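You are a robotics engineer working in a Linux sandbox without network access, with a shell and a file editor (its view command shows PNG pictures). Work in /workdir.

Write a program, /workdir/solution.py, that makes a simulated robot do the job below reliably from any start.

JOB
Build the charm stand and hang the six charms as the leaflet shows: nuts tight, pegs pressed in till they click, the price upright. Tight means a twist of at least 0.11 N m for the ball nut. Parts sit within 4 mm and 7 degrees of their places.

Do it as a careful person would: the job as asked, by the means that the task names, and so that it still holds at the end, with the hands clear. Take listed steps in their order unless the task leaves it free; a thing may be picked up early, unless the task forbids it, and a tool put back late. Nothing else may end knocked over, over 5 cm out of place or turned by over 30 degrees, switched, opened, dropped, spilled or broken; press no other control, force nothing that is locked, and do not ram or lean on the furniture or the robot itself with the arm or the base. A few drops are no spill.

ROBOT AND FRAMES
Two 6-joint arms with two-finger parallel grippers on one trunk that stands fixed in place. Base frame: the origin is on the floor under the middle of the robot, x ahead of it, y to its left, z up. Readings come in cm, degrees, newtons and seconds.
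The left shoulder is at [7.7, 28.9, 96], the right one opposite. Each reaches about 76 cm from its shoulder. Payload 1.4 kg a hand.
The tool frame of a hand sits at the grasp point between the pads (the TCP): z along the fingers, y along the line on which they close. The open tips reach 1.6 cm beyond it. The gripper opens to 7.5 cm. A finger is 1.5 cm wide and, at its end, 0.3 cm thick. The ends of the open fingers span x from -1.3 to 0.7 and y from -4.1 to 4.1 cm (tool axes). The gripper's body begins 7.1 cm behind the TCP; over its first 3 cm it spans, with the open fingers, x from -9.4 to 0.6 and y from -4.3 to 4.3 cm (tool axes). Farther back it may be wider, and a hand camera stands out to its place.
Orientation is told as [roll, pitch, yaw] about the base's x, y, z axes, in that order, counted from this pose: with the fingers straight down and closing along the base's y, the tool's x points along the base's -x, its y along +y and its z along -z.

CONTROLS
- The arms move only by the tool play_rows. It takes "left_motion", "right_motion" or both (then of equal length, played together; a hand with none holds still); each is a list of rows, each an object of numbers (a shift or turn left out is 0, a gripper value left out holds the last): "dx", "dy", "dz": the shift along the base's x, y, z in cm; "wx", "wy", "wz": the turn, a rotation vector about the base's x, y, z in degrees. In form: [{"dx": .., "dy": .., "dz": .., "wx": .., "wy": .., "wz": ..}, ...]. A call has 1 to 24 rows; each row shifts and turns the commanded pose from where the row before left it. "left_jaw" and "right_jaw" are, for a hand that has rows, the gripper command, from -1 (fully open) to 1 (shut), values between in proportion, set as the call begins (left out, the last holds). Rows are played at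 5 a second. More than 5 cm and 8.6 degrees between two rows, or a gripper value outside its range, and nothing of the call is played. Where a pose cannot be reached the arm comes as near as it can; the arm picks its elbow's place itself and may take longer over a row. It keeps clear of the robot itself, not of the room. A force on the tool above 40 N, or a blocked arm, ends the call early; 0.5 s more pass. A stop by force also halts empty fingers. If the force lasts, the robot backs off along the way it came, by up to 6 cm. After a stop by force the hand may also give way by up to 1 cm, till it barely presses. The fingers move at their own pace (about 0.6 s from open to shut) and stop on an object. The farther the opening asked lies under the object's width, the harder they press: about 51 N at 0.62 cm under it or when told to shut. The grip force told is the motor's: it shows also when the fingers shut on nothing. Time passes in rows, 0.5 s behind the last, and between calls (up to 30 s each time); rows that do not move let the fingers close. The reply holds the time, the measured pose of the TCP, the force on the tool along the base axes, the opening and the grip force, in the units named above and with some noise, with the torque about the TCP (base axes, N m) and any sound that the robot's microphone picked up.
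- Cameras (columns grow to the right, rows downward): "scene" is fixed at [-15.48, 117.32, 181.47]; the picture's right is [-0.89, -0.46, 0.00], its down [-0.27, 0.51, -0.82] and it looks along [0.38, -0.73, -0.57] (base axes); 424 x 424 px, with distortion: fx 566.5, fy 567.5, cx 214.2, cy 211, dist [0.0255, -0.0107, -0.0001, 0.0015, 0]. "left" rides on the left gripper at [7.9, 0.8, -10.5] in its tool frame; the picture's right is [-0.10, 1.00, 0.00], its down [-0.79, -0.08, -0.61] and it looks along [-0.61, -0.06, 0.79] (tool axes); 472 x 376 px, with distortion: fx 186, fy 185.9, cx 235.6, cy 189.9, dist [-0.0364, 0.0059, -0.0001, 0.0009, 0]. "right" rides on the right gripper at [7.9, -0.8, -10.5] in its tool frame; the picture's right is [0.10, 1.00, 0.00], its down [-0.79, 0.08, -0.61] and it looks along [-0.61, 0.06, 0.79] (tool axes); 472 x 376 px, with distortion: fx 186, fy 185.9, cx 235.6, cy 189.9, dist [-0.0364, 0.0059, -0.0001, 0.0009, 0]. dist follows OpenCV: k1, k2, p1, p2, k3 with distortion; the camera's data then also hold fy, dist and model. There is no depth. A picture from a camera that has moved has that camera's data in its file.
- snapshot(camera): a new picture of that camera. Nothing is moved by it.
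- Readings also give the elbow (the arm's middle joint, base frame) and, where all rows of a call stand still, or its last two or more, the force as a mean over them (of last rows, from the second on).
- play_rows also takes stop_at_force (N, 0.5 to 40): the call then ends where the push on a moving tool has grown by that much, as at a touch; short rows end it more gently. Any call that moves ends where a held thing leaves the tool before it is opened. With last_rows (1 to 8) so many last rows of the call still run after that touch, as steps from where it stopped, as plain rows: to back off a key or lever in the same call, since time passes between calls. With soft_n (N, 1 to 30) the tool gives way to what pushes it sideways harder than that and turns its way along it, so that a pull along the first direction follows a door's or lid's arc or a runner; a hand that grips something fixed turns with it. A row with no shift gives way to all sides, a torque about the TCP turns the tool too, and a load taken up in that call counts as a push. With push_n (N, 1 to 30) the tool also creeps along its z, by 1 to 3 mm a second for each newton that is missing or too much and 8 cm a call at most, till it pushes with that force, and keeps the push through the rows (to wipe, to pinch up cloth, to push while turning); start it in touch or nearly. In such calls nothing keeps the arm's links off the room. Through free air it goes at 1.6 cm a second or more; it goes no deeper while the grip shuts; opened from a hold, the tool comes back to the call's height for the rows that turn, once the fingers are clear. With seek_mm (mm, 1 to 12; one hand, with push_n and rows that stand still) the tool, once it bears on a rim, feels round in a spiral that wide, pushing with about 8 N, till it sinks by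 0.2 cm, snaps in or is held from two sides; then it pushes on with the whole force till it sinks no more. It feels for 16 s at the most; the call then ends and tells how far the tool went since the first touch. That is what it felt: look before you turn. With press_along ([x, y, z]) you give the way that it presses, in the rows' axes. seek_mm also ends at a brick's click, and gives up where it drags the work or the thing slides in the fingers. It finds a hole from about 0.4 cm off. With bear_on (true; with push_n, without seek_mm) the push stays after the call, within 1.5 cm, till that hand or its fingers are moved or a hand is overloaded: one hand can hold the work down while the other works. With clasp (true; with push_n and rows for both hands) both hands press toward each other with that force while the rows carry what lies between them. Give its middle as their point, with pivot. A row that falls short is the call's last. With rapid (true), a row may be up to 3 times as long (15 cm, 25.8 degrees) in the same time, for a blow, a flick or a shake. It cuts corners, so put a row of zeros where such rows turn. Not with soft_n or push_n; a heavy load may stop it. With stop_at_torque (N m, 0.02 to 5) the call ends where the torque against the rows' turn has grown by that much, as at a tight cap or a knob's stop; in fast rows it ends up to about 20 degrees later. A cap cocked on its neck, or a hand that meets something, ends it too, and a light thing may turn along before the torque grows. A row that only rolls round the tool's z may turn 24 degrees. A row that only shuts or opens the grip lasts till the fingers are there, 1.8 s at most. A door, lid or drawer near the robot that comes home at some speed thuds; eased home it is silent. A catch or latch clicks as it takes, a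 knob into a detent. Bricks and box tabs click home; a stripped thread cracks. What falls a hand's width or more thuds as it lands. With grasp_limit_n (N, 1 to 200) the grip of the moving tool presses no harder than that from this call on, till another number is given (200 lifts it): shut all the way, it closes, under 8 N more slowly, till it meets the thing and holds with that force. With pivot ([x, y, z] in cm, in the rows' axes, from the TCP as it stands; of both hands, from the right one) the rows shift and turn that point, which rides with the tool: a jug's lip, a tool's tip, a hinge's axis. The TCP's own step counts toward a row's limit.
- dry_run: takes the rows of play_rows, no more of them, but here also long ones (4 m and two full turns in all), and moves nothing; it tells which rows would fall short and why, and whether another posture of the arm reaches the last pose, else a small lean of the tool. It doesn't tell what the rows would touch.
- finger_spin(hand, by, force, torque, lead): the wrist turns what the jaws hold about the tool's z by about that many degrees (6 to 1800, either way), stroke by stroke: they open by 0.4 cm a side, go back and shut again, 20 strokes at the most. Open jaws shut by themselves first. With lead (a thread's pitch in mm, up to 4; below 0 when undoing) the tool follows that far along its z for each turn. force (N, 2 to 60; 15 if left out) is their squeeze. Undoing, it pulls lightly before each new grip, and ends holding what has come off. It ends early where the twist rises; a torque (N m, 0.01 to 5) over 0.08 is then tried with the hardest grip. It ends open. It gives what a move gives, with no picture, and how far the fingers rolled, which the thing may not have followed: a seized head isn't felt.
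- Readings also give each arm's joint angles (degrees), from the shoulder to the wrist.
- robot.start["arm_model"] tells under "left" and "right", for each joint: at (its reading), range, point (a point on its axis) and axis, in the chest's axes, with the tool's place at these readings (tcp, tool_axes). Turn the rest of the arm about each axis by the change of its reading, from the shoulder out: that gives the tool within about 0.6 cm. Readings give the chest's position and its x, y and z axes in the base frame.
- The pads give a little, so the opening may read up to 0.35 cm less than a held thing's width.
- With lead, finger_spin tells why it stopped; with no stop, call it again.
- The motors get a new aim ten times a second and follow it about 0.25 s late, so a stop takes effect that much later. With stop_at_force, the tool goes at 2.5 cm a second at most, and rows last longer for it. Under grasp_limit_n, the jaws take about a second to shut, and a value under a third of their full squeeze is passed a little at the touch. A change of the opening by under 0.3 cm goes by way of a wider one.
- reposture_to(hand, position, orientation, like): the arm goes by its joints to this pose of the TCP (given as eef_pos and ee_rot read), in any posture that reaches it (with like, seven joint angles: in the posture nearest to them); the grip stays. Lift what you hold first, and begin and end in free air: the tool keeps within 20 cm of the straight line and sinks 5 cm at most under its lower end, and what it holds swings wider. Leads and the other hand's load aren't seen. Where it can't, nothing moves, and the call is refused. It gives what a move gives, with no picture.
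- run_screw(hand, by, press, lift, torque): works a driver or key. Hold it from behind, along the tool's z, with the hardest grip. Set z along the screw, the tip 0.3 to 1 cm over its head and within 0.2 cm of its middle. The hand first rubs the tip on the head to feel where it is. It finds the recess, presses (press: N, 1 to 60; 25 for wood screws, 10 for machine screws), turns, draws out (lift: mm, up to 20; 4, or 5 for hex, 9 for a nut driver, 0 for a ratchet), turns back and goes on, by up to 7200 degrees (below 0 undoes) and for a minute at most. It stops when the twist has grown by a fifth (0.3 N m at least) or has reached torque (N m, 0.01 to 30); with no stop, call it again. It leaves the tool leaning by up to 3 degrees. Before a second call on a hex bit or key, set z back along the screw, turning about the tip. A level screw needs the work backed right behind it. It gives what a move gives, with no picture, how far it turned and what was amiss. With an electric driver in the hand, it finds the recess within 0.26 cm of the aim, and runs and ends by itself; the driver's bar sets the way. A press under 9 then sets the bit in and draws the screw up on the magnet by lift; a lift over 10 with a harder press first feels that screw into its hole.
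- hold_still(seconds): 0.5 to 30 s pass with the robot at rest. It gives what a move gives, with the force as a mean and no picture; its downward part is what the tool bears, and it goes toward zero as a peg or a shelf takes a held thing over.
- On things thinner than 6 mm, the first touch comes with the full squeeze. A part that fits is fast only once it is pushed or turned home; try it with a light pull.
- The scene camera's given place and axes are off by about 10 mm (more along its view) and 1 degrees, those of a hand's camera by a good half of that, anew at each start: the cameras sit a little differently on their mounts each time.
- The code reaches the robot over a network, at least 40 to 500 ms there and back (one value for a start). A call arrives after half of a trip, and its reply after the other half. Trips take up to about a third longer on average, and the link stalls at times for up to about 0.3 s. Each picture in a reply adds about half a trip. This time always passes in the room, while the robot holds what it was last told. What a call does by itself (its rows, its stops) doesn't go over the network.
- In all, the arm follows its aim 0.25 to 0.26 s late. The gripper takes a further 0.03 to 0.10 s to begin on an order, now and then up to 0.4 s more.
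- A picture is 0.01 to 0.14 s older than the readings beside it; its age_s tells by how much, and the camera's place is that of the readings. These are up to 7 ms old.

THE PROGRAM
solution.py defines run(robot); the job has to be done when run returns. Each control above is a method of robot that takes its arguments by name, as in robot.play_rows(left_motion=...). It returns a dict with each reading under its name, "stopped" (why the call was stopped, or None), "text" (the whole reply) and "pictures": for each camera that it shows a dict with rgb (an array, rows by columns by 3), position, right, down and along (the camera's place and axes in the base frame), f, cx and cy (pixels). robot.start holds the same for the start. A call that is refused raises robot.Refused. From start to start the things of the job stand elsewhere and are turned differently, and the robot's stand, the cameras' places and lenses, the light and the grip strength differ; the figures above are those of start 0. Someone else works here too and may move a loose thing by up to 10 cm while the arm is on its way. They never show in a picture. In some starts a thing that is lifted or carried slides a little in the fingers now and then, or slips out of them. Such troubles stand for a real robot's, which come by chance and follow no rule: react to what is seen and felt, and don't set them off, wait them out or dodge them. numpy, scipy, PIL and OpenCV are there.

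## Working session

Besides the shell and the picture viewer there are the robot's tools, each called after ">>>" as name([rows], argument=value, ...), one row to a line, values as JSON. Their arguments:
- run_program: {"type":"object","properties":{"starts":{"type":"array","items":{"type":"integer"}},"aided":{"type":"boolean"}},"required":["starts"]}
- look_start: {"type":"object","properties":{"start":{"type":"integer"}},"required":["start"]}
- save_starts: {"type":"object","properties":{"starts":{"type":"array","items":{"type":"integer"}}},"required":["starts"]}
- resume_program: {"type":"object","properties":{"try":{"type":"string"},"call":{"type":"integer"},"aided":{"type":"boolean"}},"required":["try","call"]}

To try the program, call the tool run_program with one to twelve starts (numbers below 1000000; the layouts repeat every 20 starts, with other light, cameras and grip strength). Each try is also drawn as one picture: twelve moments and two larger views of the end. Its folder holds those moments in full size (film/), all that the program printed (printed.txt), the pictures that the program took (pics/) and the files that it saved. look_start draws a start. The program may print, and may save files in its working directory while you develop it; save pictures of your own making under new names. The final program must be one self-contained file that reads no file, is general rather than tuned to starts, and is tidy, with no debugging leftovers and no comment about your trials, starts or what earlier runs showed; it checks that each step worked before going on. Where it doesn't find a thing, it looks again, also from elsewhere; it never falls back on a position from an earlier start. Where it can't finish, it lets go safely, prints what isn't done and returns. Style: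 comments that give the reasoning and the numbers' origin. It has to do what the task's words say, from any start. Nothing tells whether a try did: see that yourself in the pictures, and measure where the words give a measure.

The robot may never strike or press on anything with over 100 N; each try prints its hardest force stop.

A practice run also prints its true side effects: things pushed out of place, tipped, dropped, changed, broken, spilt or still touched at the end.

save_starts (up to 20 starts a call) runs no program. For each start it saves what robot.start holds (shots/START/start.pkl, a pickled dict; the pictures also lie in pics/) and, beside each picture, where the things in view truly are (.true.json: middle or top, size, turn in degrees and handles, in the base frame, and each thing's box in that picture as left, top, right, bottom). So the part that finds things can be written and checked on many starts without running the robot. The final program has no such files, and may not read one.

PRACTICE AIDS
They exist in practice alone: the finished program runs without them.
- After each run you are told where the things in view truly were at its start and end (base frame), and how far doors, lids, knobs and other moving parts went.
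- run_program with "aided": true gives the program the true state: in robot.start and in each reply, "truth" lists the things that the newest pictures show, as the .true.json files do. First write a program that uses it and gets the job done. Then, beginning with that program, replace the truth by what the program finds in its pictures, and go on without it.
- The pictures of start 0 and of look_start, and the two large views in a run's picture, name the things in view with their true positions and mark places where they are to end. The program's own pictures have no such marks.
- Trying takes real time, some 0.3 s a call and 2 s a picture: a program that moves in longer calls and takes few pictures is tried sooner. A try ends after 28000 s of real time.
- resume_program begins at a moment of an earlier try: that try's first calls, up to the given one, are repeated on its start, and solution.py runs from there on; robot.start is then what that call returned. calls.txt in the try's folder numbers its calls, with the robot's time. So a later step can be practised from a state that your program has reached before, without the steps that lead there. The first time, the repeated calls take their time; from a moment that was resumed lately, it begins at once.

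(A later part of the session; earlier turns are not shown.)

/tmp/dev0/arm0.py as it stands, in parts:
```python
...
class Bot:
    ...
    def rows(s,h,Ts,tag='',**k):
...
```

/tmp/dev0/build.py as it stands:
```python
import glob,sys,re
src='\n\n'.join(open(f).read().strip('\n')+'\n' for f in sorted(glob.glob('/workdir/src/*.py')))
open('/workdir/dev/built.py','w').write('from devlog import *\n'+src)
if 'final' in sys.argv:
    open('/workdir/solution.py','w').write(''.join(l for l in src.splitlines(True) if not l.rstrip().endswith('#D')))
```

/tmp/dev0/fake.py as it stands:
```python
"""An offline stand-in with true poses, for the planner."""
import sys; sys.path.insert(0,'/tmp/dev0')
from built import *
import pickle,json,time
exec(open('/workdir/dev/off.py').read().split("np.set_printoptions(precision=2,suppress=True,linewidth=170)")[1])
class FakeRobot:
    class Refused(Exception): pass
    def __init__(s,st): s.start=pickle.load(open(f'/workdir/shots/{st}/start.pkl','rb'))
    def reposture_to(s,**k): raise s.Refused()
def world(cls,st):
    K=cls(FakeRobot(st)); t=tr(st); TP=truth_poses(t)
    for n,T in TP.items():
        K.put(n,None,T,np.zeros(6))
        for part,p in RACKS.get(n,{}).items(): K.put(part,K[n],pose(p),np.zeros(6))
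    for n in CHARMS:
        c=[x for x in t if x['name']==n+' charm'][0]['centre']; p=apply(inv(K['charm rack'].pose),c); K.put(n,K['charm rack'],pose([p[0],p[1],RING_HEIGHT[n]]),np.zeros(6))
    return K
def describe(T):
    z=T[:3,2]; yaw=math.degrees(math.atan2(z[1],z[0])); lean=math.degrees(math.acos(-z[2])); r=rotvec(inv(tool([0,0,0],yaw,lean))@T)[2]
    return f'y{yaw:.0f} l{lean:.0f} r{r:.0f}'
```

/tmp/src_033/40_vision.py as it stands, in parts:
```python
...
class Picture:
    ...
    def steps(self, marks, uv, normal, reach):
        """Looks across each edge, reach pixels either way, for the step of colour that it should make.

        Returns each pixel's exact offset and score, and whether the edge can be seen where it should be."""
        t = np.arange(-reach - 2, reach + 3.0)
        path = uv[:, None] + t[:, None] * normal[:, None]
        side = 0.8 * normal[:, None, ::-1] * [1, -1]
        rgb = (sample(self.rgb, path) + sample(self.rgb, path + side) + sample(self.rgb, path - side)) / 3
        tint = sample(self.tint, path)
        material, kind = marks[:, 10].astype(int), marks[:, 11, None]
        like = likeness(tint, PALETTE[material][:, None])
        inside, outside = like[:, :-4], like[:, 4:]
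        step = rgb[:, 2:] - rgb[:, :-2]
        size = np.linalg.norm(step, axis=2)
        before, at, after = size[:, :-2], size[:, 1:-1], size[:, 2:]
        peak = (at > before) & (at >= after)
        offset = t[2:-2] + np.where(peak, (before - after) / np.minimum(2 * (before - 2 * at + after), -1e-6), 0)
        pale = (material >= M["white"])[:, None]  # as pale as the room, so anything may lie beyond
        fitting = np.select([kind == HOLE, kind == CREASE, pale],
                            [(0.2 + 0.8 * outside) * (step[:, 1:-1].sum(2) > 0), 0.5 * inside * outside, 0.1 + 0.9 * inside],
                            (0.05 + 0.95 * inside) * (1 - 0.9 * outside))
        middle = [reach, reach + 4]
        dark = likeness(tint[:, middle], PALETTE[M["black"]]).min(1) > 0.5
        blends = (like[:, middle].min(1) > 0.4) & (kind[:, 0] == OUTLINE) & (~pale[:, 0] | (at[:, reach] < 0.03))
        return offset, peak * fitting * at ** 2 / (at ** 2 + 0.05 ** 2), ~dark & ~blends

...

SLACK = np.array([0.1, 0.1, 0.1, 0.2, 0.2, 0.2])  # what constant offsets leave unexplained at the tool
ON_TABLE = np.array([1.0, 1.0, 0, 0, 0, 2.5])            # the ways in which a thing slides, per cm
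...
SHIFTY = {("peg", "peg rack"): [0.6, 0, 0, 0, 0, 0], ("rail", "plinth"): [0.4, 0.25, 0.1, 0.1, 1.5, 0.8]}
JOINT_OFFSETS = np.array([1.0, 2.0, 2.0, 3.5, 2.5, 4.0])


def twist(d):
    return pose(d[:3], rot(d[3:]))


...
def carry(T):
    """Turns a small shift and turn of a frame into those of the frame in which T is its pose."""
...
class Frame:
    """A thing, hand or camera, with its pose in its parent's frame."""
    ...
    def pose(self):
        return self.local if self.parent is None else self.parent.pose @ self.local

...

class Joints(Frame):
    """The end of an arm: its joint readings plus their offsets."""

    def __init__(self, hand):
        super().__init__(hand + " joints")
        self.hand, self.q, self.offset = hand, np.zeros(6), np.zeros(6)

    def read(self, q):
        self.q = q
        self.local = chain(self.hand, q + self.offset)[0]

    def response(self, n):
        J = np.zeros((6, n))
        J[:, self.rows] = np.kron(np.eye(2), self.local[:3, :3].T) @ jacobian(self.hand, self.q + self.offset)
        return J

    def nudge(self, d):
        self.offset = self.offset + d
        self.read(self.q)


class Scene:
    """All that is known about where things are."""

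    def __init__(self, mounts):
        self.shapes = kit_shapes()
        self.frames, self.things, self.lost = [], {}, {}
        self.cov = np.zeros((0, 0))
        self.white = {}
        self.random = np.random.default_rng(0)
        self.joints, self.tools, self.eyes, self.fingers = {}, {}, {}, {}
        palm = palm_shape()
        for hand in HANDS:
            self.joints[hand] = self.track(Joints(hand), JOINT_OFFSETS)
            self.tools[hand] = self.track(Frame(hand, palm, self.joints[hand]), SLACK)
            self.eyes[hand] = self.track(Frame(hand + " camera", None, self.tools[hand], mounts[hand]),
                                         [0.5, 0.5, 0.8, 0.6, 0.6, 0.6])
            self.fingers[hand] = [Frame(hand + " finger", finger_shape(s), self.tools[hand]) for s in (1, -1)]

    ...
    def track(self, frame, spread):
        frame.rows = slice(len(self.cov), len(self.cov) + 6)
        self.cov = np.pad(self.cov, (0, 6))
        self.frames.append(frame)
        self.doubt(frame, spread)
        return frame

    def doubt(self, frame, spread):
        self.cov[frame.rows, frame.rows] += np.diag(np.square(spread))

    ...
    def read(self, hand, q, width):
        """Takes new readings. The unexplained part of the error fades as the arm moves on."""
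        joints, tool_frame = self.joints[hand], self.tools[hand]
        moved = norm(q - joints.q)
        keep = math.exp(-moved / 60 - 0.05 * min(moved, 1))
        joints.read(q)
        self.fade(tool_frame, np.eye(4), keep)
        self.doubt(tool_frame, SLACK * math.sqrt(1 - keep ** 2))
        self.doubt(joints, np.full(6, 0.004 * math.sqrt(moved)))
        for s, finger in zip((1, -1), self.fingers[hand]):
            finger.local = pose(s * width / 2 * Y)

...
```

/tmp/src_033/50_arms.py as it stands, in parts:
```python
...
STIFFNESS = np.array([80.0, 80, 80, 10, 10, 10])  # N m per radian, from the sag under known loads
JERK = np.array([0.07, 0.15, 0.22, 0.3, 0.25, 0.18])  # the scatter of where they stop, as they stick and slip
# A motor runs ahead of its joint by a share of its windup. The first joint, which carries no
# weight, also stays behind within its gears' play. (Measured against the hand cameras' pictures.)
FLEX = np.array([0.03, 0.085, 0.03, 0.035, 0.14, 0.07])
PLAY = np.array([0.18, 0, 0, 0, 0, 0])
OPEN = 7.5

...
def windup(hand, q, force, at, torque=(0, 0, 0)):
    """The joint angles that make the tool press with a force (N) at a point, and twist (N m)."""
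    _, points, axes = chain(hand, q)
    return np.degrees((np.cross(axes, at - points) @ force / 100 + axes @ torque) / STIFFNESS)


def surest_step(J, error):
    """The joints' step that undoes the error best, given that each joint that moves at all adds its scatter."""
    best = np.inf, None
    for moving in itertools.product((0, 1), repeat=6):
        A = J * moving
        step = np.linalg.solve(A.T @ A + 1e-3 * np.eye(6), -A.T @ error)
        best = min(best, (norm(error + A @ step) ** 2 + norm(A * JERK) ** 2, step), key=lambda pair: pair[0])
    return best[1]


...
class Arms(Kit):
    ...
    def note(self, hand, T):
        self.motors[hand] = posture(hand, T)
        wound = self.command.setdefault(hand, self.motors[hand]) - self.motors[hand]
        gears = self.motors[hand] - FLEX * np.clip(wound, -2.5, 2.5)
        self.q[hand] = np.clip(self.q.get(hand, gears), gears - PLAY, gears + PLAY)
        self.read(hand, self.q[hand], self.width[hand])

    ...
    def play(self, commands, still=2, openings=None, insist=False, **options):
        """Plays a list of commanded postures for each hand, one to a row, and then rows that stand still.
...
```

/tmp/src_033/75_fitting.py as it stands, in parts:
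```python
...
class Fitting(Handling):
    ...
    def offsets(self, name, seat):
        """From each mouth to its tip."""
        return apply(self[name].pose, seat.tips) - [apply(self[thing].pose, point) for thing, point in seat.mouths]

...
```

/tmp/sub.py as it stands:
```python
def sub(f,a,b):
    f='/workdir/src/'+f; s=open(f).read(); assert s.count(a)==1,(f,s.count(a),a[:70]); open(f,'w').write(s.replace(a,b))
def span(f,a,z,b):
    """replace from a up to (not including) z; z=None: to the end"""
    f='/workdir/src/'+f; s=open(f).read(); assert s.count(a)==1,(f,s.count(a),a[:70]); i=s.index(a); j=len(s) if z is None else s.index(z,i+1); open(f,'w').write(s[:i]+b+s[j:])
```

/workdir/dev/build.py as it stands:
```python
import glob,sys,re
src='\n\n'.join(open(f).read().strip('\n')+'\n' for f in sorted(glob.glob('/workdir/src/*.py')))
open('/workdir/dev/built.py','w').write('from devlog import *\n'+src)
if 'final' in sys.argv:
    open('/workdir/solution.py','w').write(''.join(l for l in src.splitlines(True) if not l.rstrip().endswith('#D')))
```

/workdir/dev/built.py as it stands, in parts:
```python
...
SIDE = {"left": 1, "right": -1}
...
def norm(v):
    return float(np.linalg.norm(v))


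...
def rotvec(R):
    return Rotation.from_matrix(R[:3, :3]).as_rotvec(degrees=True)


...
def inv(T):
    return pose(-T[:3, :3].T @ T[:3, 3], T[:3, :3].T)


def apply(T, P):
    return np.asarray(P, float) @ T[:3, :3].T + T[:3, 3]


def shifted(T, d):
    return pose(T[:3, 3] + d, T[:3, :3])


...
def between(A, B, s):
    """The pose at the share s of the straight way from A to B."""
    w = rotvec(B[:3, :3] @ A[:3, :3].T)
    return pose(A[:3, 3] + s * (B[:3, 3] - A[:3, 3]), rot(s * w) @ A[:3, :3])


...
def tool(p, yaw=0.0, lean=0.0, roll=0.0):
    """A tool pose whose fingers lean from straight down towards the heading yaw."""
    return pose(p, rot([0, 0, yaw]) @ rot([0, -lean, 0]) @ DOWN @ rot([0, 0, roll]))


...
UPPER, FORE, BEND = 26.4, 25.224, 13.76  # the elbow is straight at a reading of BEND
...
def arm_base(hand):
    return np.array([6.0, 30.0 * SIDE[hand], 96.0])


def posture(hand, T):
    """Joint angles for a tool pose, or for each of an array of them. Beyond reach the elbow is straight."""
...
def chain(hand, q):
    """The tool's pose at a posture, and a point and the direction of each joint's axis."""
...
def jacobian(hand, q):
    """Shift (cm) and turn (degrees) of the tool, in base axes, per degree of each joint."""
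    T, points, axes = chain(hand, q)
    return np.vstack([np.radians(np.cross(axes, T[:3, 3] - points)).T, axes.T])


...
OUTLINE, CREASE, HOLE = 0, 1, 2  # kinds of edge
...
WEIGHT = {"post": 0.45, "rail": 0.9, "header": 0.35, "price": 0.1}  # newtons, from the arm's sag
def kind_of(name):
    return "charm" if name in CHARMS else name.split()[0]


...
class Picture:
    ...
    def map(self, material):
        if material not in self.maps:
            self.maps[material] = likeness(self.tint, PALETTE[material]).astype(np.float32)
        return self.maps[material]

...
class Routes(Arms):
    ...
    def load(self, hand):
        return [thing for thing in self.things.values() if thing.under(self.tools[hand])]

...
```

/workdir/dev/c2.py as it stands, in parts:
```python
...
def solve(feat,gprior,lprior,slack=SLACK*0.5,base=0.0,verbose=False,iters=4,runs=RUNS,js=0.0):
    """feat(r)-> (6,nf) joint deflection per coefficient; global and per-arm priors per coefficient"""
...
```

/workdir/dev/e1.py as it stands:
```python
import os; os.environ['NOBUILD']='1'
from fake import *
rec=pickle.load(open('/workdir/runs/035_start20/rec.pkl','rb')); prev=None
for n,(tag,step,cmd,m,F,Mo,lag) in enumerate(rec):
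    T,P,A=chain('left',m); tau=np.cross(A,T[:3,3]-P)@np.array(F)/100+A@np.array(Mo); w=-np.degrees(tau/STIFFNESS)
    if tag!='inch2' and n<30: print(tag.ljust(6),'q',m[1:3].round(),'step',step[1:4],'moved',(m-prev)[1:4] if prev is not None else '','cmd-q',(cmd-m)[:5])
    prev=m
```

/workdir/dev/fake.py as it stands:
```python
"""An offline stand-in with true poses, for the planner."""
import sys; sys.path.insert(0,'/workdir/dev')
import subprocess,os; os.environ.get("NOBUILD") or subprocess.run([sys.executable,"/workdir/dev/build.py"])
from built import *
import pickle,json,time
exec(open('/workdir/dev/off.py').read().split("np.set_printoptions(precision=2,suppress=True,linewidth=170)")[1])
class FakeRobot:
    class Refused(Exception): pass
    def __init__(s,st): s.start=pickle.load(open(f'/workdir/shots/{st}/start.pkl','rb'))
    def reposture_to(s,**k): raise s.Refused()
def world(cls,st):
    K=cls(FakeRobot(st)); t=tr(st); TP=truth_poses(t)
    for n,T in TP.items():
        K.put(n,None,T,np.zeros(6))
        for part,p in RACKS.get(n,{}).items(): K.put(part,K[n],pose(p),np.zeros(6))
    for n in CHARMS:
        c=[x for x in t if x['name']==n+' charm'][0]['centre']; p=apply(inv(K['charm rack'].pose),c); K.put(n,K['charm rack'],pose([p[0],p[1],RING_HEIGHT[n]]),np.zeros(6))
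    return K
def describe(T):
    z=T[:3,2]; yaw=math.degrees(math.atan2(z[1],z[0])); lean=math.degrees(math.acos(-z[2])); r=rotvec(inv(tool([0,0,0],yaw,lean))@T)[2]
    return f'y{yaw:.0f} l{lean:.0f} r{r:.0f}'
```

```bash
cd /workdir/dev; python3 e1.py
```

```text
start  q [23. 81.] step [0. 0. 0.] moved  cmd-q [ 0.04 -0.01  0.02 -0.    0.  ]
glide  q [61. 46.] step [0. 0. 0.] moved [ 37.56 -35.21 -44.96] cmd-q [-0.2   1.   -0.22 -1.13  1.21]
inch   q [61. 47.] step [-0.   0.7 -0. ] moved [ 0.15  1.06 -0.12] cmd-q [ 0.07 -0.23  0.65  0.16 -0.19]
still  q [61. 47.] step [0. 0. 0.] moved [-0.03  0.08 -0.05] cmd-q [ 0.07 -0.2   0.57  0.21 -0.19]
inch   q [61. 47.] step [-0.22  0.45 -0.22] moved [-0.04 -0.08  0.05] cmd-q [-0.03 -1.83  1.5  -1.2  -0.08]
still  q [61. 47.] step [0. 0. 0.] moved [-0.   -0.02  0.02] cmd-q [-0.03 -1.83  1.52 -1.22 -0.08]
inch   q [61. 45.] step [ 0.   -1.29  0.  ] moved [ 0.03 -2.03 -0.03] cmd-q [-0.01  0.13 -0.31  0.08  0.01]
still  q [61. 45.] step [0. 0. 0.] moved [0. 0. 0.] cmd-q [-0.01  0.13 -0.31  0.08  0.01]
inch   q [61. 45.] step [ 0.7 -1.4  0.7] moved [ 0.32 -0.21 -0.05] cmd-q [ 0.12  2.04 -2.19  1.68  0.12]
still  q [61. 45.] step [0. 0. 0.] moved [0. 0. 0.] cmd-q [ 0.12  2.04 -2.19  1.68  0.12]
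inch   q [61. 48.] step [-0.   1.2 -0. ] moved [ 0.03  2.81 -0.18] cmd-q [-0.01 -0.2  -0.54  0.12 -0.08]
still  q [61. 48.] step [0. 0. 0.] moved [-0.05  0.1  -0.05] cmd-q [-0.   -0.15 -0.64  0.17 -0.08]
inch   q [61. 50.] step [-0.5  1.  -0.5] moved [-0.24  2.17 -1.  ] cmd-q [ 0.03 -1.92 -0.15 -0.42  0.04]
still  q [61. 50.] step [0. 0. 0.] moved [-0.1   0.17 -0.17] cmd-q [ 0.   -1.82 -0.32 -0.25 -0.02]
inch   q [61. 50.] step [ 0.   -1.43  0.  ] moved [ 0.11 -0.15 -0.19] cmd-q [ 0.02  0.04 -2.27  0.2  -0.02]
still  q [61. 50.] step [0. 0. 0.] moved [-0.03 -0.35 -0.1 ] cmd-q [ 0.02  0.08 -1.93  0.3  -0.01]
inch   q [61. 49.] step [ 0.2 -0.4  0.2] moved [ 0.32 -0.97  0.17] cmd-q [-0.06  1.54 -1.36  0.93  0.02]
still  q [61. 48.] step [0. 0. 0.] moved [ 0.18 -0.33  0.3 ] cmd-q [-0.06  1.37 -1.02  0.63 -0.03]
inch   q [61. 50.] step [-0.    1.34 -0.  ] moved [-0.06  1.6  -0.03] cmd-q [ 0.01 -0.05  0.77  0.01  0.06]
still  q [61. 50.] step [0. 0. 0.] moved [-0.04  0.14 -0.1 ] cmd-q [ 0.01 -0.02  0.64  0.11  0.06]
inch   q [61. 50.] step [ 0.22 -0.44  0.22] moved [ 0.07  0.2  -0.14] cmd-q [ 0.05  1.82 -1.66  1.26 -0.03]
still  q [61. 50.] step [0. 0. 0.] moved [ 0.03 -0.01 -0.02] cmd-q [ 0.04  1.79 -1.65  1.28 -0.04]
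inch   q [61. 49.] step [ 0.  -1.2  0. ] moved [ 0.01 -1.4   0.23] cmd-q [-0.04 -0.16 -1.45 -0.27 -0.02]
still  q [61. 49.] step [0. 0. 0.] moved [-0.15  0.28 -0.29] cmd-q [-0.01 -0.01 -1.74  0.02  0.05]
inch   q [61. 51.] step [-0.67  1.35 -0.67] moved [-0.17  2.08 -1.02] cmd-q [-0.05 -2.17  0.32 -0.57 -0.13]
still  q [61. 51.] step [0. 0. 0.] moved [-0.27  0.13 -0.37] cmd-q [-0.06 -1.9   0.19 -0.21 -0.06]
inch   q [61. 51.] step [ 0. -1.  0.] moved [ 0.09 -0.78 -0.01] cmd-q [-0.    0.08 -1.22  0.02  0.  ]
still  q [61. 51.] step [0. 0. 0.] moved [-0.06 -0.03 -0.07] cmd-q [-0.01  0.14 -1.2   0.09  0.07]
inch   q [62. 49.] step [ 0.36 -0.73  0.36] moved [ 0.82 -1.44  0.74] cmd-q [ 0.03  1.2  -0.49  0.53 -0.03]
still  q [62. 49.] step [0. 0. 0.] moved [0. 0. 0.] cmd-q [ 0.03  1.2  -0.49  0.53 -0.03]
```

```bash
cd /workdir/dev; cat > e2.py <<'E'
import os; os.environ['NOBUILD']='1'
from fake import *
from scipy.optimize import minimize
recs=[pickle.load(open(f'/workdir/runs/{r}_start20/rec.pkl','rb')) for r in ('034','035')]
h='left'
def ik(a,T,lam,tol,wr,rtol,maxit,minit):
    for it in range(maxit):
        A=chain(h,a)[0]; e=np.r_[(T[:3,3]-A[:3,3])/100,np.radians(rotvec(T[:3,:3]@A[:3,:3].T))]
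        if it>=minit and norm(e[:3])<tol and norm(e[3:])<rtol: break
        W=np.r_[1,1,1,wr,wr,wr]; J=jacobian(h,a)*np.r_[[0.5729578]*3,1,1,1][:,None]*W[:,None]
        a=a+np.degrees(J.T@np.linalg.solve(J@J.T+lam**2*np.eye(6),e*W))
    return a
def aims(lam,tol,wr,rtol=0.02,maxit=30,minit=0):
    out=[]
    for rec in recs:
        a=None
        for k,(tag,step,cmd,m,*_) in enumerate(rec):
            T=chain(h,cmd)[0]
            if not tag.startswith(('inch','still')): a=cmd.copy(); fresh=0
            else:
                A=chain(h,rec[k-1][2])[0]
                for s in (.5,1,1,1,1,1): a=ik(a,between(A,T,s),lam,tol,wr,rtol,maxit,minit)
                fresh+=1
                if tag!='still' and fresh>1: out.append((a,rec[k-1][3],m,cmd))
    return out
def score(out,verbose=False):
    a,q0,q1,c=map(np.array,zip(*out)); res=[]; fr=[]
    for j in (1,2,3):
        best=min((np.sqrt(np.mean((np.clip(q0[:,j],a[:,j]-f+b,a[:,j]+f+b)-q1[:,j])**2)),f,b) for f in np.arange(.3,2.2,.05) for b in (0,)); res.append(best[0]); fr.append(best[1])
    return np.array(res),np.array(fr)
if __name__=='__main__':
    print('exact',score([(c,a,b,c) for _,a,b,c in aims(.05,1e-3,1,maxit=1)]))
    for lam in (.03,.06,.12):
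      for tol in (.0005,.001,.002):
        for wr in (.3,1): print(lam,tol,wr,*score(aims(lam,tol,wr)),flush=True)
E
time python3 e2.py
```

```text
exact (array([0.36, 0.81, 0.49]), array([1.6 , 1.  , 0.85]))
0.03 0.0005 0.3 [0.38 0.86 0.51] [1.5  0.85 0.75]
0.03 0.0005 1 [0.38 0.83 0.5 ] [1.55 0.9  0.8 ]
0.03 0.001 0.3 [0.4  0.93 0.53] [1.5  0.8  0.75]
0.03 0.001 1 [0.4  0.87 0.51] [1.55 0.85 0.8 ]
0.03 0.002 0.3 [0.4  0.93 0.53] [1.5  0.8  0.75]
0.03 0.002 1 [0.4  0.89 0.51] [1.55 0.9  0.8 ]
0.06 0.0005 0.3 [0.39 0.91 0.53] [1.45 0.75 0.7 ]
0.06 0.0005 1 [0.39 0.86 0.51] [1.5  0.85 0.8 ]
0.06 0.001 0.3 [0.43 1.07 0.59] [1.4 0.7 0.7]
0.06 0.001 1 [0.41 0.94 0.53] [1.45 0.75 0.75]
0.06 0.002 0.3 [0.46 1.25 0.63] [1.45 0.85 1.2 ]
0.06 0.002 1 [0.44 1.11 0.57] [1.4  0.75 0.75]
0.12 0.0005 0.3 [0.4  0.93 0.54] [1.45 0.7  0.65]
0.12 0.0005 1 [0.39 0.86 0.51] [1.5  0.8  0.75]
0.12 0.001 0.3 [0.45 1.16 0.63] [1.35 0.65 1.  ]
0.12 0.001 1 [0.42 0.97 0.54] [1.4 0.7 0.7]
0.12 0.002 0.3 [0.51 1.39 0.69] [1.45 2.15 2.1 ]
0.12 0.002 1 [0.48 1.26 0.62] [1.35 0.8  1.  ]
real	0m10.453s
user	0m10.350s
sys	0m0.052s
```

```bash
cd /workdir/dev; cat > e3.py <<'E'
import os; os.environ['NOBUILD']='1'
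from fake import *
from scipy.optimize import least_squares
recs=[pickle.load(open(f'/workdir/runs/{r}_start20/rec.pkl','rb')) for r in ('034','035')]
v=np.array([-.5,1,-.5])
def resid(p,lo,hi,mode):
    out=[]
    for rec in recs:
        k=0; fresh=0
        for n,(tag,step,cmd,m,*_) in enumerate(rec):
            if not tag.startswith(('inch','still')): k=0; fresh=0; continue
            if tag=='still': continue
            fresh+=1; c=cmd[1:4]; d=c-rec[n-1][2][1:4]; q0=rec[n-1][3][1:4]
            k=p[3]*k*('r' in mode)+p[4:7]@d*('w' in mode)+p[7:10]@(c-q0)*('u' in mode)+p[10]*('b' in mode)
            a=c+v*k
            if lo<m[2]<hi and fresh>1:
                e=a-q0; f=np.abs(p[:3]); mv=np.sign(e)*np.logaddexp(0,(np.abs(e)-f)*5)/5
                out.append(q0+mv-m[1:4])
    return np.array(out)
for lo,hi in ((25,40),(40,55),(55,68),(68,100)):
    for mode in ('','b','rw','u','rwu'):
        s=least_squares(lambda p:np.r_[resid(p,lo,hi,mode).ravel(),.1*p[3:]],np.r_[1.6,1,.8,.3,np.zeros(7)]); r=resid(s.x,lo,hi,mode)
        print(lo,mode.ljust(3),len(r),'rms',np.sqrt((r**2).mean(0)),'p',s.x)
E
time python3 e3.py
```

```text
25     29 rms [0.45 1.12 0.45] p [1.52 0.56 0.99 0.   0.   0.   0.   0.   0.   0.   0.  ]
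25 b   29 rms [0.4  1.13 0.44] p [ 1.53  0.55  0.99  0.    0.    0.    0.    0.    0.    0.   -0.23]
25 rw  29 rms [0.52 1.02 0.43] p [ 1.48  0.49  0.81 -0.7   0.02 -0.02  0.13  0.    0.    0.    0.  ]
25 u   29 rms [0.46 1.11 0.43] p [ 1.5   0.31  1.   -0.   -0.   -0.   -0.    0.05 -0.13 -0.04  0.  ]
25 rwu 29 rms [0.32 0.73 0.38] p [ 1.57  0.7   1.05  1.29  0.58 -0.25 -0.17 -0.26  0.39  0.05  0.  ]
40     109 rms [0.34 0.85 0.43] p [1.67 0.99 0.9  0.   0.   0.   0.   0.   0.   0.   0.  ]
40 b   109 rms [0.38 0.8  0.43] p [1.7  0.95 0.89 0.   0.   0.   0.   0.   0.   0.   0.25]
40 rw  109 rms [0.4  0.77 0.43] p [1.84 1.5  1.05 0.37 0.03 0.28 0.02 0.   0.   0.   0.  ]
40 u   109 rms [0.34 0.85 0.42] p [ 1.67  0.86  0.85 -0.   -0.   -0.   -0.   -0.08 -0.07  0.07  0.  ]
40 rwu 109 rms [0.38 0.76 0.4 ] p [ 1.76  1.17  0.95  0.6  -0.01  0.35  0.34  0.01 -0.21 -0.28  0.  ]
55     49 rms [0.4  0.71 0.44] p [1.68 1.32 1.05 0.   0.   0.   0.   0.   0.   0.   0.  ]
55 b   49 rms [0.34 0.69 0.43] p [ 1.7   1.14  0.97  0.    0.    0.    0.    0.    0.    0.   -0.36]
55 rw  49 rms [0.42 0.67 0.44] p [ 1.68  1.42  1.13 -0.62  0.04  0.08 -0.07  0.    0.    0.    0.  ]
55 u   49 rms [0.36 0.7  0.43] p [ 1.6   0.79  0.85  0.   -0.   -0.    0.   -0.   -0.21  0.12  0.  ]
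55 rwu 49 rms [0.34 0.59 0.4 ] p [ 1.62  0.72  0.81 -0.33  0.04  0.44 -0.36 -0.   -0.58  0.51  0.  ]
68     72 rms [0.27 0.49 0.55] p [1.59 1.01 0.93 0.   0.   0.   0.   0.   0.   0.   0.  ]
68 b   72 rms [0.29 0.45 0.53] p [ 1.63  1.03  0.92 -0.    0.    0.    0.    0.    0.    0.    0.23]
68 rw  72 rms [0.28 0.47 0.53] p [ 1.7   1.4   1.03  0.53 -0.01  0.18 -0.04  0.    0.    0.    0.  ]
68 u   72 rms [0.27 0.49 0.55] p [ 1.63  1.02  0.89 -0.    0.    0.    0.   -0.05  0.01  0.08  0.  ]
68 rwu 72 rms [0.29 0.41 0.51] p [ 1.68  1.31  0.91  0.57  0.07  0.22 -0.13 -0.13 -0.09  0.21  0.  ]
real	0m8.100s
user	0m7.963s
sys	0m0.056s
```

```bash
cd /workdir; cat dev/sim.py | head -120; cat dev/brief.py; grep -n "offset\|chain(\|windup(" src/*.py | grep -v "^src/10\|offsets\|offset\[" | cut -c1-150 | grep -v "40_vision.py:\(7\|8\|9\|3\|4\)[0-9]*:"
```

```text
"""Offline run of the whole flow with perfect sight and contact-free motion: sim.py STARTS"""
from fake import *
import built,traceback
class Ideal:
    class Refused(Exception): pass
    def __init__(s,st):
        s.start=pickle.load(open(f'/workdir/shots/{st}/start.pkl','rb')); s.K=None; s.clock=0; s.calls=0; s.last=s.start; s.want={}; s.bad=set(); s.least=9
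        s.q={h:posture(h,tool_reading(s.start,h)) for h in HANDS}; s.cmd={h:s.q[h].copy() for h in HANDS}; s.w=dict.fromkeys(HANDS,7.5); s.strokes=0
    def reply(s,stopped=None):
        r={'stopped':stopped,'text':'','clock':s.clock}; s.calls+=1; L.calls=s.calls; L.clock=s.clock
        for h in HANDS:
            T=chain(h,s.q[h])[0]; r[h+'_eef_pos']=T[:3,3]; r[h+'_ee_rot']=Rotation.from_matrix(T[:3,:3]@DOWN).as_euler('xyz',degrees=True); r[h+'_gripper_width']=s.w[h]
        return r
    def reposture_to(s,hand,**k): s.cmd[hand]=s.q[hand].copy(); s.clock+=1; return s.reply()
    def play_rows(s,**k):
        K=s.K; hands=[h for h in HANDS if h+'_motion' in k]; n=len(k[hands[0]+'_motion']); s.clock+=n*.2+.7
        for h in hands:
            if h+'_jaw' in k: s.w[h]=3.75*(1-k[h+'_jaw']) or s.want.get(h,2.6)
            O=K.obstacles([h]) if n>4 else None; load=[(t.shape,inv(K.tools[h].pose)@t.pose) for t in K.load(h)]
            for row in k[h+'_motion']:
                T=chain(h,s.cmd[h])[0]; d=np.array([row.get(x,0) for x in ('dx','dy','dz','wx','wy','wz')])
                s.cmd[h]=posture(h,pose(T[:3,3]+d[:3],rot(d[3:])@T[:3,:3])); t=trailing(h,s.q[h]); c=s.cmd[h]-K.bearing(h,s.q[h]); s.q[h]=np.clip(s.q[h],c-t,c+t)
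                if O and d.any() and s.tag=='travel':
                    B=K.arm(h,s.q[h],s.w[h]); r=O.room(B+[(sh,B[2][1]@T) for sh,T in load],2); s.least=min(s.least,r)
        if 'stop_at_torque' in k:
            s.strokes+=1
            if s.strokes%4 in (3,0): return s.reply('torque grew')
        return s.reply()
class Sim(Job):
    def look(s,hand,*a,**k):
        s.robot.clock+=1.5; s.robot.looks=getattr(s.robot,'looks',0)+1
        for t in s.things.values(): t.tally=np.array([[20,20],[20,20]])
        s.cov*=0.5
    def push(s,forces,*a,**k): s.sounds+='snap'*(max(norm(f) for f,_ in forces.values())>15)
    def route(s,*a): s.asked=a; return super().route(*a)
    def travel(s,*a,**k):
        s.robot.tag='travel'
        try: return super().travel(*a,**k)
        finally: s.robot.tag=''
    def clasp(s,name,hand,grip): s.robot.want[hand]=grip.width-.1; super().clasp(name,hand,grip); s.robot.want.pop(hand)
    def grab(s,name,hold,force): s.robot.want[hold.hand]=1.7; super().grab(name,hold,force); s.robot.want.pop(hold.hand)
    def catch_thread(s,name,seat,error): return np.array([True]),s.offsets(name,seat)
    def tighten(s,name): s[name].local=s.homes[name]; s.robot.strokes=0; super().tighten(name)
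    def hand_over(s,*a): s.notes.append('HAND'); super().hand_over(*a)
    def set_down(s,*a): s.notes.append('RELAY'); super().set_down(*a)
    def pick(s,name,hold): s.notes.append(f'{hold.hand[0]}{hold.cost:.1f}'+(' ASKEW %.0f'%rotvec(hold.turn)[2] if name=='header' and abs(rotvec(hold.turn)[2])>1 else '')); super().pick(name,hold)
    def next_hole(s):
        r=super().next_hole(); s.notes.append(f'hole {2.5-r[0].local[1,3]/4.6+1:.0f} {r[1]} plan {s.peg_plan(r[0],r[2])[0]:.1f}'); return r
    def draw_near(s):
        a=s['plinth'].pose; super().draw_near(); b=s['plinth'].pose
        if gap(a,b)[0]>.1: s.notes.append(f'{a[:2,3].round()} {heading(a):.0f} ({s.stretch(a):.0f}) -> {b[:2,3].round()} {heading(b):.0f} ({s.stretch(b):.0f})')
def make(st):
    R=Ideal(st); R.tag=''; K=Sim(R); R.K=K; W=world(Job,st)
    for n,t in W.things.items(): K.put(n,t.parent and K[t.parent.name],t.local,np.zeros(6))
    K.cov*=0.01; K.pictures={h:Picture(R.start['pictures'][h],h) for h in HANDS}; K.take_stock(); K.notes=[]
    return K
if __name__=='__main__':
  L.quiet=not os.environ.get('V')
  for st in map(int,sys.argv[1:]):
    K=make(st); R=K.robot; t0=time.time(); out=[]
    if st==5 and not hasattr(K,'turn_round'): K['plinth'].local=K['plinth'].local@pose(R=rot([0,0,180]))
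    for what,step,*args in K.steps():
        K.notes=[]; R.least=9
        for i in range(2):
            try: step(*args); break
            except Failed as e:
                K.notes.append('FAILED '+str(e)+' @'+'>'.join(f.name for f in traceback.extract_tb(e.__traceback__)[1:]))
                write(K,getattr(K,'asked',None),f'/tmp/sim_{st}_{what.replace(" ","_")}_{i}.pkl')
                K.recover()
        else:
            for h in HANDS:
                for t in K.load(h): K.forget(t.name); K.jaws(h,7.5)
            if args and step.__name__!='tighten' and what[:3]!='peg':
                n=args[0] if isinstance(args[0],str) else 'header' if what=='header' else next(p for p in list(K.things)+list(K.lost) if p[:4]=='peg ' and p!='peg rack' and p not in K.homes); seat=args[-1]
                K.put(n,K[seat.base],seat.local,np.zeros(6)); K.homes[n]=seat.local
        if R.least<0.15: K.notes.append(f'ROOM {R.least:.2f}')
        if K.notes: out.append(what.replace('stand within reach','DRAW')+': '+' '.join(K.notes))
        if what==os.environ.get('LAST'): break
    print(f'== {st} calls {R.calls} looks {R.looks} clock {R.clock:.0f} cpu {time.time()-t0:.0f}:',' | '.join(out),flush=True)
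import sys,re
for f in sys.argv[1:]:
  for l in open(f):
    if not l.startswith('=='): print(l.rstrip()[:200]); continue
    h,b=l.rstrip().split(':',1); P=b.split(' | ')
    pl=[float(x) for x in re.findall(r'plan ([0-9.inf]+)',b)]
    print(h,'pegmax',max(pl,default=0),'hands',b.count('HAND'),' | '.join(re.sub(r'( FAILED [^@]*@\S+)(.*?)\1',r'\1 x2',p)[:170] for p in P if re.search('FAILED|ROOM|DRAW|RELAY|ASKEW|HAND HAND',p)))
src/40_vision.py:104:# The readings are off by degrees, but mostly through a constant offset in each joint. One
src/40_vision.py:179:        self.hand, self.q, self.offset = hand, np.zeros(6), np.zeros(6)
src/40_vision.py:183:        self.local = chain(self.hand, q + self.offset)[0]
src/40_vision.py:187:        J[:, self.rows] = np.kron(np.eye(2), self.local[:3, :3].T) @ jacobian(self.hand, self.q + self.offset)
src/40_vision.py:191:        self.offset = self.offset + d
src/50_arms.py:25:    elbow, wrist, cross = np.linalg.norm((chain(hand, q)[1][2:5] - arm_base(hand))[:, :2], axis=1) - 2
src/50_arms.py:29:def windup(hand, q, force, at, torque=(0, 0, 0)):
src/50_arms.py:31:    _, points, axes = chain(hand, q)
src/50_arms.py:88:        T = chain(hand, self.motors[hand])[0]
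src/50_arms.py:102:                A, B = chain(hand, self.command[hand])[0], chain(hand, q)[0]
src/50_arms.py:141:            extra = windup(hand, q + self.joints[hand].offset, force, at)
src/50_arms.py:148:        return posture(hand, T @ inv(self.tools[hand].local)) - self.joints[hand].offset
src/50_arms.py:155:                middle = apply(chain(hand, q)[0] @ inv(self.tools[hand].pose) @ thing.pose, thing.shape.solids[0][1])
src/50_arms.py:156:                total += windup(hand, q, WEIGHT.get(kind_of(thing.name), 0) * Z, middle)
src/55_routes.py:61:        T, points, axes = chain(hand, q + self.joints[hand].offset)
src/75_fitting.py:73:        _, points, axes = chain(hand, self.q[hand] + self.joints[hand].offset)
src/75_fitting.py:85:            places.append(project @ offset)
src/90_job.py:34:        offset = (inv(self.goal(seat)) @ self[name].pose)[:3, 3]
src/90_job.py:35:        log("  ring", offset)  #D
```

```bash
cd /workdir; diff -rq src /tmp/src_033; cat dev/sub.py; cat > /tmp/p1.py <<'E'
import sys; sys.path.insert(0,'/workdir/dev'); from sub import *
V='40_vision.py'
sub(V,'''# The readings are off by degrees, but mostly through a constant offset in each joint. One
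# Kalman filter holds those offsets, the cameras' seats and the pose of each thing, and is
''','''# The readings are off by degrees, but mostly through a constant offset in each joint and in
# each arm's foot. One Kalman filter holds those, the cameras' seats and the pose of each thing, and is
''')
sub(V,'SLACK = np.array([0.1, 0.1, 0.1, 0.2, 0.2, 0.2])','SLACK = np.array([0.08, 0.08, 0.08, 0.16, 0.16, 0.16])')
sub(V,'''JOINT_OFFSETS = np.array([1.0, 2.0, 2.0, 3.5, 2.5, 4.0])
''','''# The spreads and the foot's mean pose come from a calibration of the arms by their cameras.
JOINT_OFFSETS = np.array([0.5, 0.6, 0.7, 3.0, 1.4, 3.0])
FOOT, FOOT_SPREAD = np.array([-0.35, 0, -0.05, 0, -0.85, 0]), np.array([0.3, 0.3, 0.3, 0.2, 0.5, 0])
''')
span(V,'class Joints(Frame):','class Scene:','''def sag(q):
    """How far the arm's weight bends each joint beyond its reading, by the same calibration."""
    _, shoulder, elbow, wrist, side, _ = np.radians(q).T
    fore, lean = np.sin(shoulder + elbow - math.radians(BEND)), math.pi - shoulder - elbow - wrist
    return np.stack([0 * fore, 0.26 * np.sin(shoulder) + 0.68 * fore, -0.46 * fore, 0.59 * np.sin(lean),
                     0.47 * np.cos(lean) * np.cos(side), 0 * fore]).T


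class Joints(Frame):
    """The end of an arm on its foot: its joint readings plus their offsets."""

    def __init__(self, hand, foot):
        super().__init__(hand + " joints", None, foot)
        self.hand, self.q, self.offset = hand, np.zeros(6), np.zeros(6)

    def angles(self, q):
        return q + self.offset + sag(q + self.offset)

    def links(self, q):
        """Like chain, but where the arm truly is at the readings q."""
        T, points, axes = chain(self.hand, self.angles(q))
        F = self.parent.local @ pose(-arm_base(self.hand))
        return F @ T, apply(F, points), axes @ F[:3, :3].T

    def readings(self, T):
        q = posture(self.hand, pose(arm_base(self.hand)) @ inv(self.parent.local) @ T)
        return q - sag(q) - self.offset

    def read(self, q):
        self.q = q
        self.local = shifted(chain(self.hand, self.angles(q))[0], -arm_base(self.hand))

    def response(self, n):
        J = carry(inv(self.local)) @ self.parent.response(n)
        J[:, self.rows] = np.kron(np.eye(2), self.local[:3, :3].T) @ jacobian(self.hand, self.angles(self.q))
        return J

    def nudge(self, d):
        self.offset = self.offset + d
        self.read(self.q)


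''')
sub(V,'''            self.joints[hand] = self.track(Joints(hand), JOINT_OFFSETS)
''','''            foot = self.track(Frame(hand + " foot", None, None, pose(arm_base(hand)) @ twist(FOOT)), FOOT_SPREAD)
            self.joints[hand] = self.track(Joints(hand, foot), JOINT_OFFSETS)
            # The foot's x makes up for the offsets in a middle pose, so that only the tool's direction is far off there.
            A = np.eye(len(self.cov))
            A[foot.rows.start, self.joints[hand].rows] = -jacobian(hand, posture(hand, tool((30, 20 * SIDE[hand], 95))))[0]
            self.cov = A @ self.cov @ A.T
''')
sub(V,'self.doubt(joints, np.full(6, 0.004 * math.sqrt(moved)))','self.doubt(joints, np.full(6, 0.002 * math.sqrt(moved)))')
sub(V,'''        blends = (like[:, middle].min(1) > 0.4) & (kind[:, 0] == OUTLINE) & (~pale[:, 0] | (at[:, reach] < 0.03))
''','''        blends = pale[:, 0] & (like[:, middle].min(1) > 0.4) & (at[:, reach] < 0.03)
''')
A='50_arms.py'
span(A,'# A motor runs ahead','OPEN = 7.5','''# A motor runs ahead of its joint by a share of its windup. The first joint, which carries no
# weight, also gives at first and stays behind within its gears' play. (By the same calibration.)
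FLEX = np.array([0.04, 0.06, 0.035, 0.05, 0.06, 0.08])
GIVE, PLAY = np.array([0.2, 0, 0, 0, 0, 0]), np.array([0.09, 0, 0, 0, 0, 0])
''')
sub(A,'gears = self.motors[hand] - FLEX * np.clip(wound, -2.5, 2.5)','gears = self.motors[hand] - FLEX * np.clip(wound, -15, 15) - GIVE * np.clip(wound, -0.8, 0.8)')
span(A,'def windup(','def surest_step','''def windup(links, force, at):
    """The joint angles that make the tool press with a force (N) at a point."""
    _, points, axes = links
    return np.degrees(np.cross(axes, at - points) @ force / 100 / STIFFNESS)


''')
sub(A,'extra = windup(hand, q + self.joints[hand].offset, force, at)','extra = windup(self.joints[hand].links(q), force, at)')
sub(A,'return posture(hand, T @ inv(self.tools[hand].local)) - self.joints[hand].offset','return self.joints[hand].readings(T @ inv(self.tools[hand].local))')
sub(A,'''                middle = apply(chain(hand, q)[0] @ inv(self.tools[hand].pose) @ thing.pose, thing.shape.solids[0][1])
                total += windup(hand, q, WEIGHT.get(kind_of(thing.name), 0) * Z, middle)
''','''                links = self.joints[hand].links(q)
                middle = apply(links[0] @ inv(self.tools[hand].pose) @ thing.pose, thing.shape.solids[0][1])
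                total += windup(links, WEIGHT.get(kind_of(thing.name), 0) * Z, middle)
''')
sub('55_routes.py','chain(hand, q + self.joints[hand].offset)','self.joints[hand].links(q)')
sub('75_fitting.py','chain(hand, self.q[hand] + self.joints[hand].offset)','self.joints[hand].links(self.q[hand])')
E
python3 /tmp/p1.py && python3 dev/build.py && sed -n 1,60p dev/t1.py; cat dev/fake.py | head -60
```

```text
def sub(f,a,b):
    f='/workdir/src/'+f; s=open(f).read(); assert s.count(a)==1,(f,s.count(a),a[:70]); open(f,'w').write(s.replace(a,b))
def span(f,a,z,b):
    """replace from a up to (not including) z; z=None: to the end"""
    f='/workdir/src/'+f; s=open(f).read(); assert s.count(a)==1,(f,s.count(a),a[:70]); i=s.index(a); j=len(s) if z is None else s.index(z,i+1); open(f,'w').write(s[:i]+b+s[j:])
from fake import *
L.quiet=not os.environ.get('DBG')
for st in map(int,sys.argv[1:]):
    LL=[e for e in pickle.load(open(f'/workdir/runs/008_start{st}/log.pkl','rb')) if 'snap' in e]; TP=truth_poses(tr(st))
    R=Still(st); K=Looking(R); K.mounts={e['snap']:inv(readT(e['r'],e['snap']))@camT(e['pic']) for e in LL[:2]}
    for h in HANDS: K.eyes[h].local=K.mounts[h].copy()
    inn=[];ts=[];ag=[]
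    for i,e in enumerate(LL):
        t=time.time(); K.take(e['r']); R.snapshot=lambda camera:{'pictures':{camera:e['pic']}}; h=e['snap']
        before=inv(K.eyes[h].pose)@K['plinth'].pose if 'plinth' in K.things else None
        pic=K.look(h,[n for n in LOOSE if n not in K.things] if i<4 else [])
        if 'charm rack' in K.things: K.sort_charms(pic)
        if i>3: inn.append(norm((inv(inv(K.eyes[h].pose)@K['plinth'].pose)@before)[:3,3])); ts.append(time.time()-t)
        ag+=[t.agreement for t in K.things.values() if t.seen>15]
    out=[]
    for n in LOOSE:
        if n not in K.things: out.append(n+' MISSING'); continue
        c=[m for m in TP if m[:3]==n[:3]]; G=TP['plinth']@inv(K['plinth'].pose) if st!=5 else np.eye(4)
        d=min((inv(TP[m])@G@K[n].pose for m in c),key=lambda d:norm(d[:3,3])); out.append(f'{n[:3]} {d[:2,3]} {heading(d) if n[0]!="n" else 0:.1f}')
    print(st,K.seated,f'inn {np.mean(inn):.2f} {np.max(inn):.2f} t {np.mean(ts):.2f} ag {np.mean(ag):.2f} low {np.mean(np.array(ag)<.5):.2f}',*out[1:],'abs',(K['plinth'].pose-TP['plinth'])[:2,3])
"""An offline stand-in with true poses, for the planner."""
import sys; sys.path.insert(0,'/workdir/dev')
import subprocess,os; os.environ.get("NOBUILD") or subprocess.run([sys.executable,"/workdir/dev/build.py"])
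from built import *
import pickle,json,time
exec(open('/workdir/dev/off.py').read().split("np.set_printoptions(precision=2,suppress=True,linewidth=170)")[1])
class FakeRobot:
    class Refused(Exception): pass
    def __init__(s,st): s.start=pickle.load(open(f'/workdir/shots/{st}/start.pkl','rb'))
    def reposture_to(s,**k): raise s.Refused()
def world(cls,st):
    K=cls(FakeRobot(st)); t=tr(st); TP=truth_poses(t)
    for n,T in TP.items():
        K.put(n,None,T,np.zeros(6))
        for part,p in RACKS.get(n,{}).items(): K.put(part,K[n],pose(p),np.zeros(6))
    for n in CHARMS:
        c=[x for x in t if x['name']==n+' charm'][0]['centre']; p=apply(inv(K['charm rack'].pose),c); K.put(n,K['charm rack'],pose([p[0],p[1],RING_HEIGHT[n]]),np.zeros(6))
    return K
def describe(T):
    z=T[:3,2]; yaw=math.degrees(math.atan2(z[1],z[0])); lean=math.degrees(math.acos(-z[2])); r=rotvec(inv(tool([0,0,0],yaw,lean))@T)[2]
    return f'y{yaw:.0f} l{lean:.0f} r{r:.0f}'
```

```bash
cd /workdir/dev; ls ../runs | grep 008_ | tr '\n' ' '; sed -i "s/t=time.time(); K.take(e\['r'\]);/t=time.time(); K.command.clear(); K.take(e['r']);/" t1.py; (NOBUILD=1 timeout 500 python3 t1.py 0 1 2 3 4 5 > /tmp/a1.txt 2>&1 &  NOBUILD=1 timeout 500 python3 t1.py 6 7 8 9 10 11 > /tmp/a2.txt 2>&1; wait); cat /tmp/a1.txt /tmp/a2.txt | cut -c1-260
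```

```text
008_start0 008_start11 008_start12 008_start15 008_start2 008_start4 008_start5 008_start9 0 {'right', 'left'} inn 0.19 0.44 t 0.18 ag 0.85 low 0.01 kit [-0.3   0.08] 0.2 peg [-0.18  0.02] -0.1 rai [-0.17 -0.06] 0.0 cha [ 0.06 -0.03] 0.3 nut [0.23 0.33] 0.0 nut [ 0.26 -0.09] 0.0 abs [ 0.1  -0.34]
Traceback (most recent call last):
  File "/workdir/dev/t1.py", line 4, in <module>
    LL=[e for e in pickle.load(open(f'/workdir/runs/008_start{st}/log.pkl','rb')) if 'snap' in e]; TP=truth_poses(tr(st))
                               ~~~~^^^^^^^^^^^^^^^^^^^^^^^^^^^^^^^^^^^^^^^^^^^^^
FileNotFoundError: [Errno 2] No such file or directory: '/workdir/runs/008_start1/log.pkl'
Traceback (most recent call last):
  File "/workdir/dev/t1.py", line 4, in <module>
    LL=[e for e in pickle.load(open(f'/workdir/runs/008_start{st}/log.pkl','rb')) if 'snap' in e]; TP=truth_poses(tr(st))
                               ~~~~^^^^^^^^^^^^^^^^^^^^^^^^^^^^^^^^^^^^^^^^^^^^^
FileNotFoundError: [Errno 2] No such file or directory: '/workdir/runs/008_start6/log.pkl'
```

```bash
cd /workdir; grep -n "clasp peg" runs/033_start21/log.txt | head -8; grep -n -B6 -A3 "clasp peg" runs/033_start21/log.txt | grep LOOK | head -6 | cut -c1-80;  grep -h "surprise" runs/033_*/log.txt | awk '{print $3}' | sort | uniq -c | sort -rn | head -20
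```

```text
245:[224|404]   clasp peg 0 left 1.25 of 1.4
295:[265|476]   clasp peg 1 left 1.25 of 1.4
337:[302|541]   clasp peg 2 left 1.48 of 1.4
401:[362|643]   clasp peg 3 left 0.0 of 1.4
438:[379|679]   clasp peg 3 left 0.0 of 1.4
473:[394|712]   clasp peg 3 left 0.0 of 1.4
507:[411|746]   clasp peg 3 left 0.0 of 1.4
534:[417|758]   clasp peg 3 left 0.0 of 1.4
240-[219|395] LOOK 74 left peg3:0.56/18
242-[221|398] LOOK 75 left peg0:0.44/9 peg2:0.50/16
246-[226|406] LOOK 76 left 
248-[229|415] LOOK 77 left peg0:0.25/8 house:0.47/19
290-[261|468] LOOK 87 left peg4:0.50/26
292-[263|471] LOOK 88 left peg3:0.47/17
    167 plinth
     75 peg
     55 kit
     55 charm
     20 rail
     19 nut
      7 post
      4 star
      3 price
      2 header
```

```bash
cd /workdir/dev; (NOBUILD=1 timeout 500 python3 t1.py 2 4 5 9 > /tmp/a1.txt 2>&1 &  NOBUILD=1 timeout 500 python3 t1.py 11 12 15 > /tmp/a2.txt 2>&1; wait); cat /tmp/a1.txt /tmp/a2.txt | cut -c1-260; cd ..; python3 dev/ov.py 033_start21 2 0.55 74 75 87 88; cat dev/ov.py
```

```text
2 {'left', 'right'} inn 0.24 0.59 t 0.16 ag 0.89 low 0.00 kit [-0.12  0.06] 0.5 peg [-0.17  0.04] -0.2 rai [-0.05 -0.09] -0.2 cha [-0.02 -0.01] -0.1 nut [-0.15  0.1 ] 0.0 nut [-0.09  0.09] 0.0 abs [ 0.36 -0.08]
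4 {'left', 'right'} inn 0.20 0.56 t 0.30 ag 0.87 low 0.02 kit [-0.06  0.15] -0.5 peg [-0.13  0.11] 0.3 rai [-0.23 11.63] 0.2 cha [-0.18  0.02] 0.0 nut [ 0.08 -0.09] 0.0 nut [ 0.24 -0.05] 0.0 abs [-0.04 -0.55]
5 {'left', 'right'} inn 0.21 0.34 t 0.18 ag 0.89 low 0.01 kit [0.04 0.06] 0.1 peg [-0.06  0.07] -0.2 rai [ 0.14 -0.01] -0.3 cha [ 0.19 -0.04] 0.1 nut [-0.02 -0.02] 0.0 nut [-0.01  0.23] 0.0 abs [0.18 0.01]
9 {'left', 'right'} inn 0.19 0.47 t 0.16 ag 0.89 low 0.00 kit [-0.32 -0.09] 0.5 peg [-0.11 -0.11] 0.5 rai [-0.03 -0.27] 1.0 cha [ 0.18 -0.08] 0.3 nut [-0.41  0.27] 0.0 nut [0.13 0.05] 0.0 abs [-0.   -0.08]
11 {'left', 'right'} inn 0.21 0.41 t 0.16 ag 0.85 low 0.02 kit [-0.22  0.11] 0.3 peg [-0.15  0.03] 0.3 rai [-0.08 -0.11] 0.3 cha [ 0.06 -0.04] 0.0 nut [-0.12  0.21] 0.0 nut [ 0.26 -0.11] 0.0 abs [ 0.02 -0.08]
12 {'left', 'right'} inn 0.18 0.45 t 0.22 ag 0.78 low 0.08 kit [0.01 0.01] 0.2 peg [-0.05 -4.07] -0.1 rai [-0.03  0.03] 0.2 cha [-0.08  0.01] -0.2 nut [0.14 0.04] 0.0 nut [-49.82 -10.21] 0.0 abs [-0.06  0.02]
15 {'left', 'right'} inn 0.21 0.44 t 0.19 ag 0.86 low 0.01 kit [0.05 0.14] -0.3 peg [-0.15  0.05] -0.3 rai [-0.11  0.05] -0.1 cha [-0.23 -0.04] -0.4 nut [-0.02  0.13] 0.0 nut [-0.02 -0.01] 0.0 abs [ 0.05 -0.83]
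"""ov.py run cols scale n[:x0,y0,x1,y1] ... -> v/a.png"""
import sys,cv2,numpy as np,glob
run,cols,sc=sys.argv[1],int(sys.argv[2]),float(sys.argv[3]); ims=[]; crop=None
for a in sys.argv[4:]:
    n,*c=a.split(':'); r=run
    if '/' in n: r,n=n.split('/')
    im=cv2.imread(f'/workdir/runs/{r}/o/{n}.jpg')
    if c: crop=list(map(int,c[0].split(','))) if c[0] else None
    if crop: im=im[crop[1]:crop[3],crop[0]:crop[2]]
    im=cv2.resize(im,None,fx=sc,fy=sc,interpolation=cv2.INTER_AREA if sc<1 else cv2.INTER_CUBIC); cv2.putText(im,n,(4,16),0,.55,(0,255,255),2); ims.append(im)
H=max(i.shape[0] for i in ims); W=max(i.shape[1] for i in ims); ims=[np.pad(i,((0,H-i.shape[0]),(0,W-i.shape[1]),(0,0))) for i in ims]
ims+=[0*ims[0]]*(-len(ims)%cols); cv2.imwrite('/workdir/v/a.png',np.vstack([np.hstack(ims[i:i+cols]) for i in range(0,len(ims),cols)]))
```

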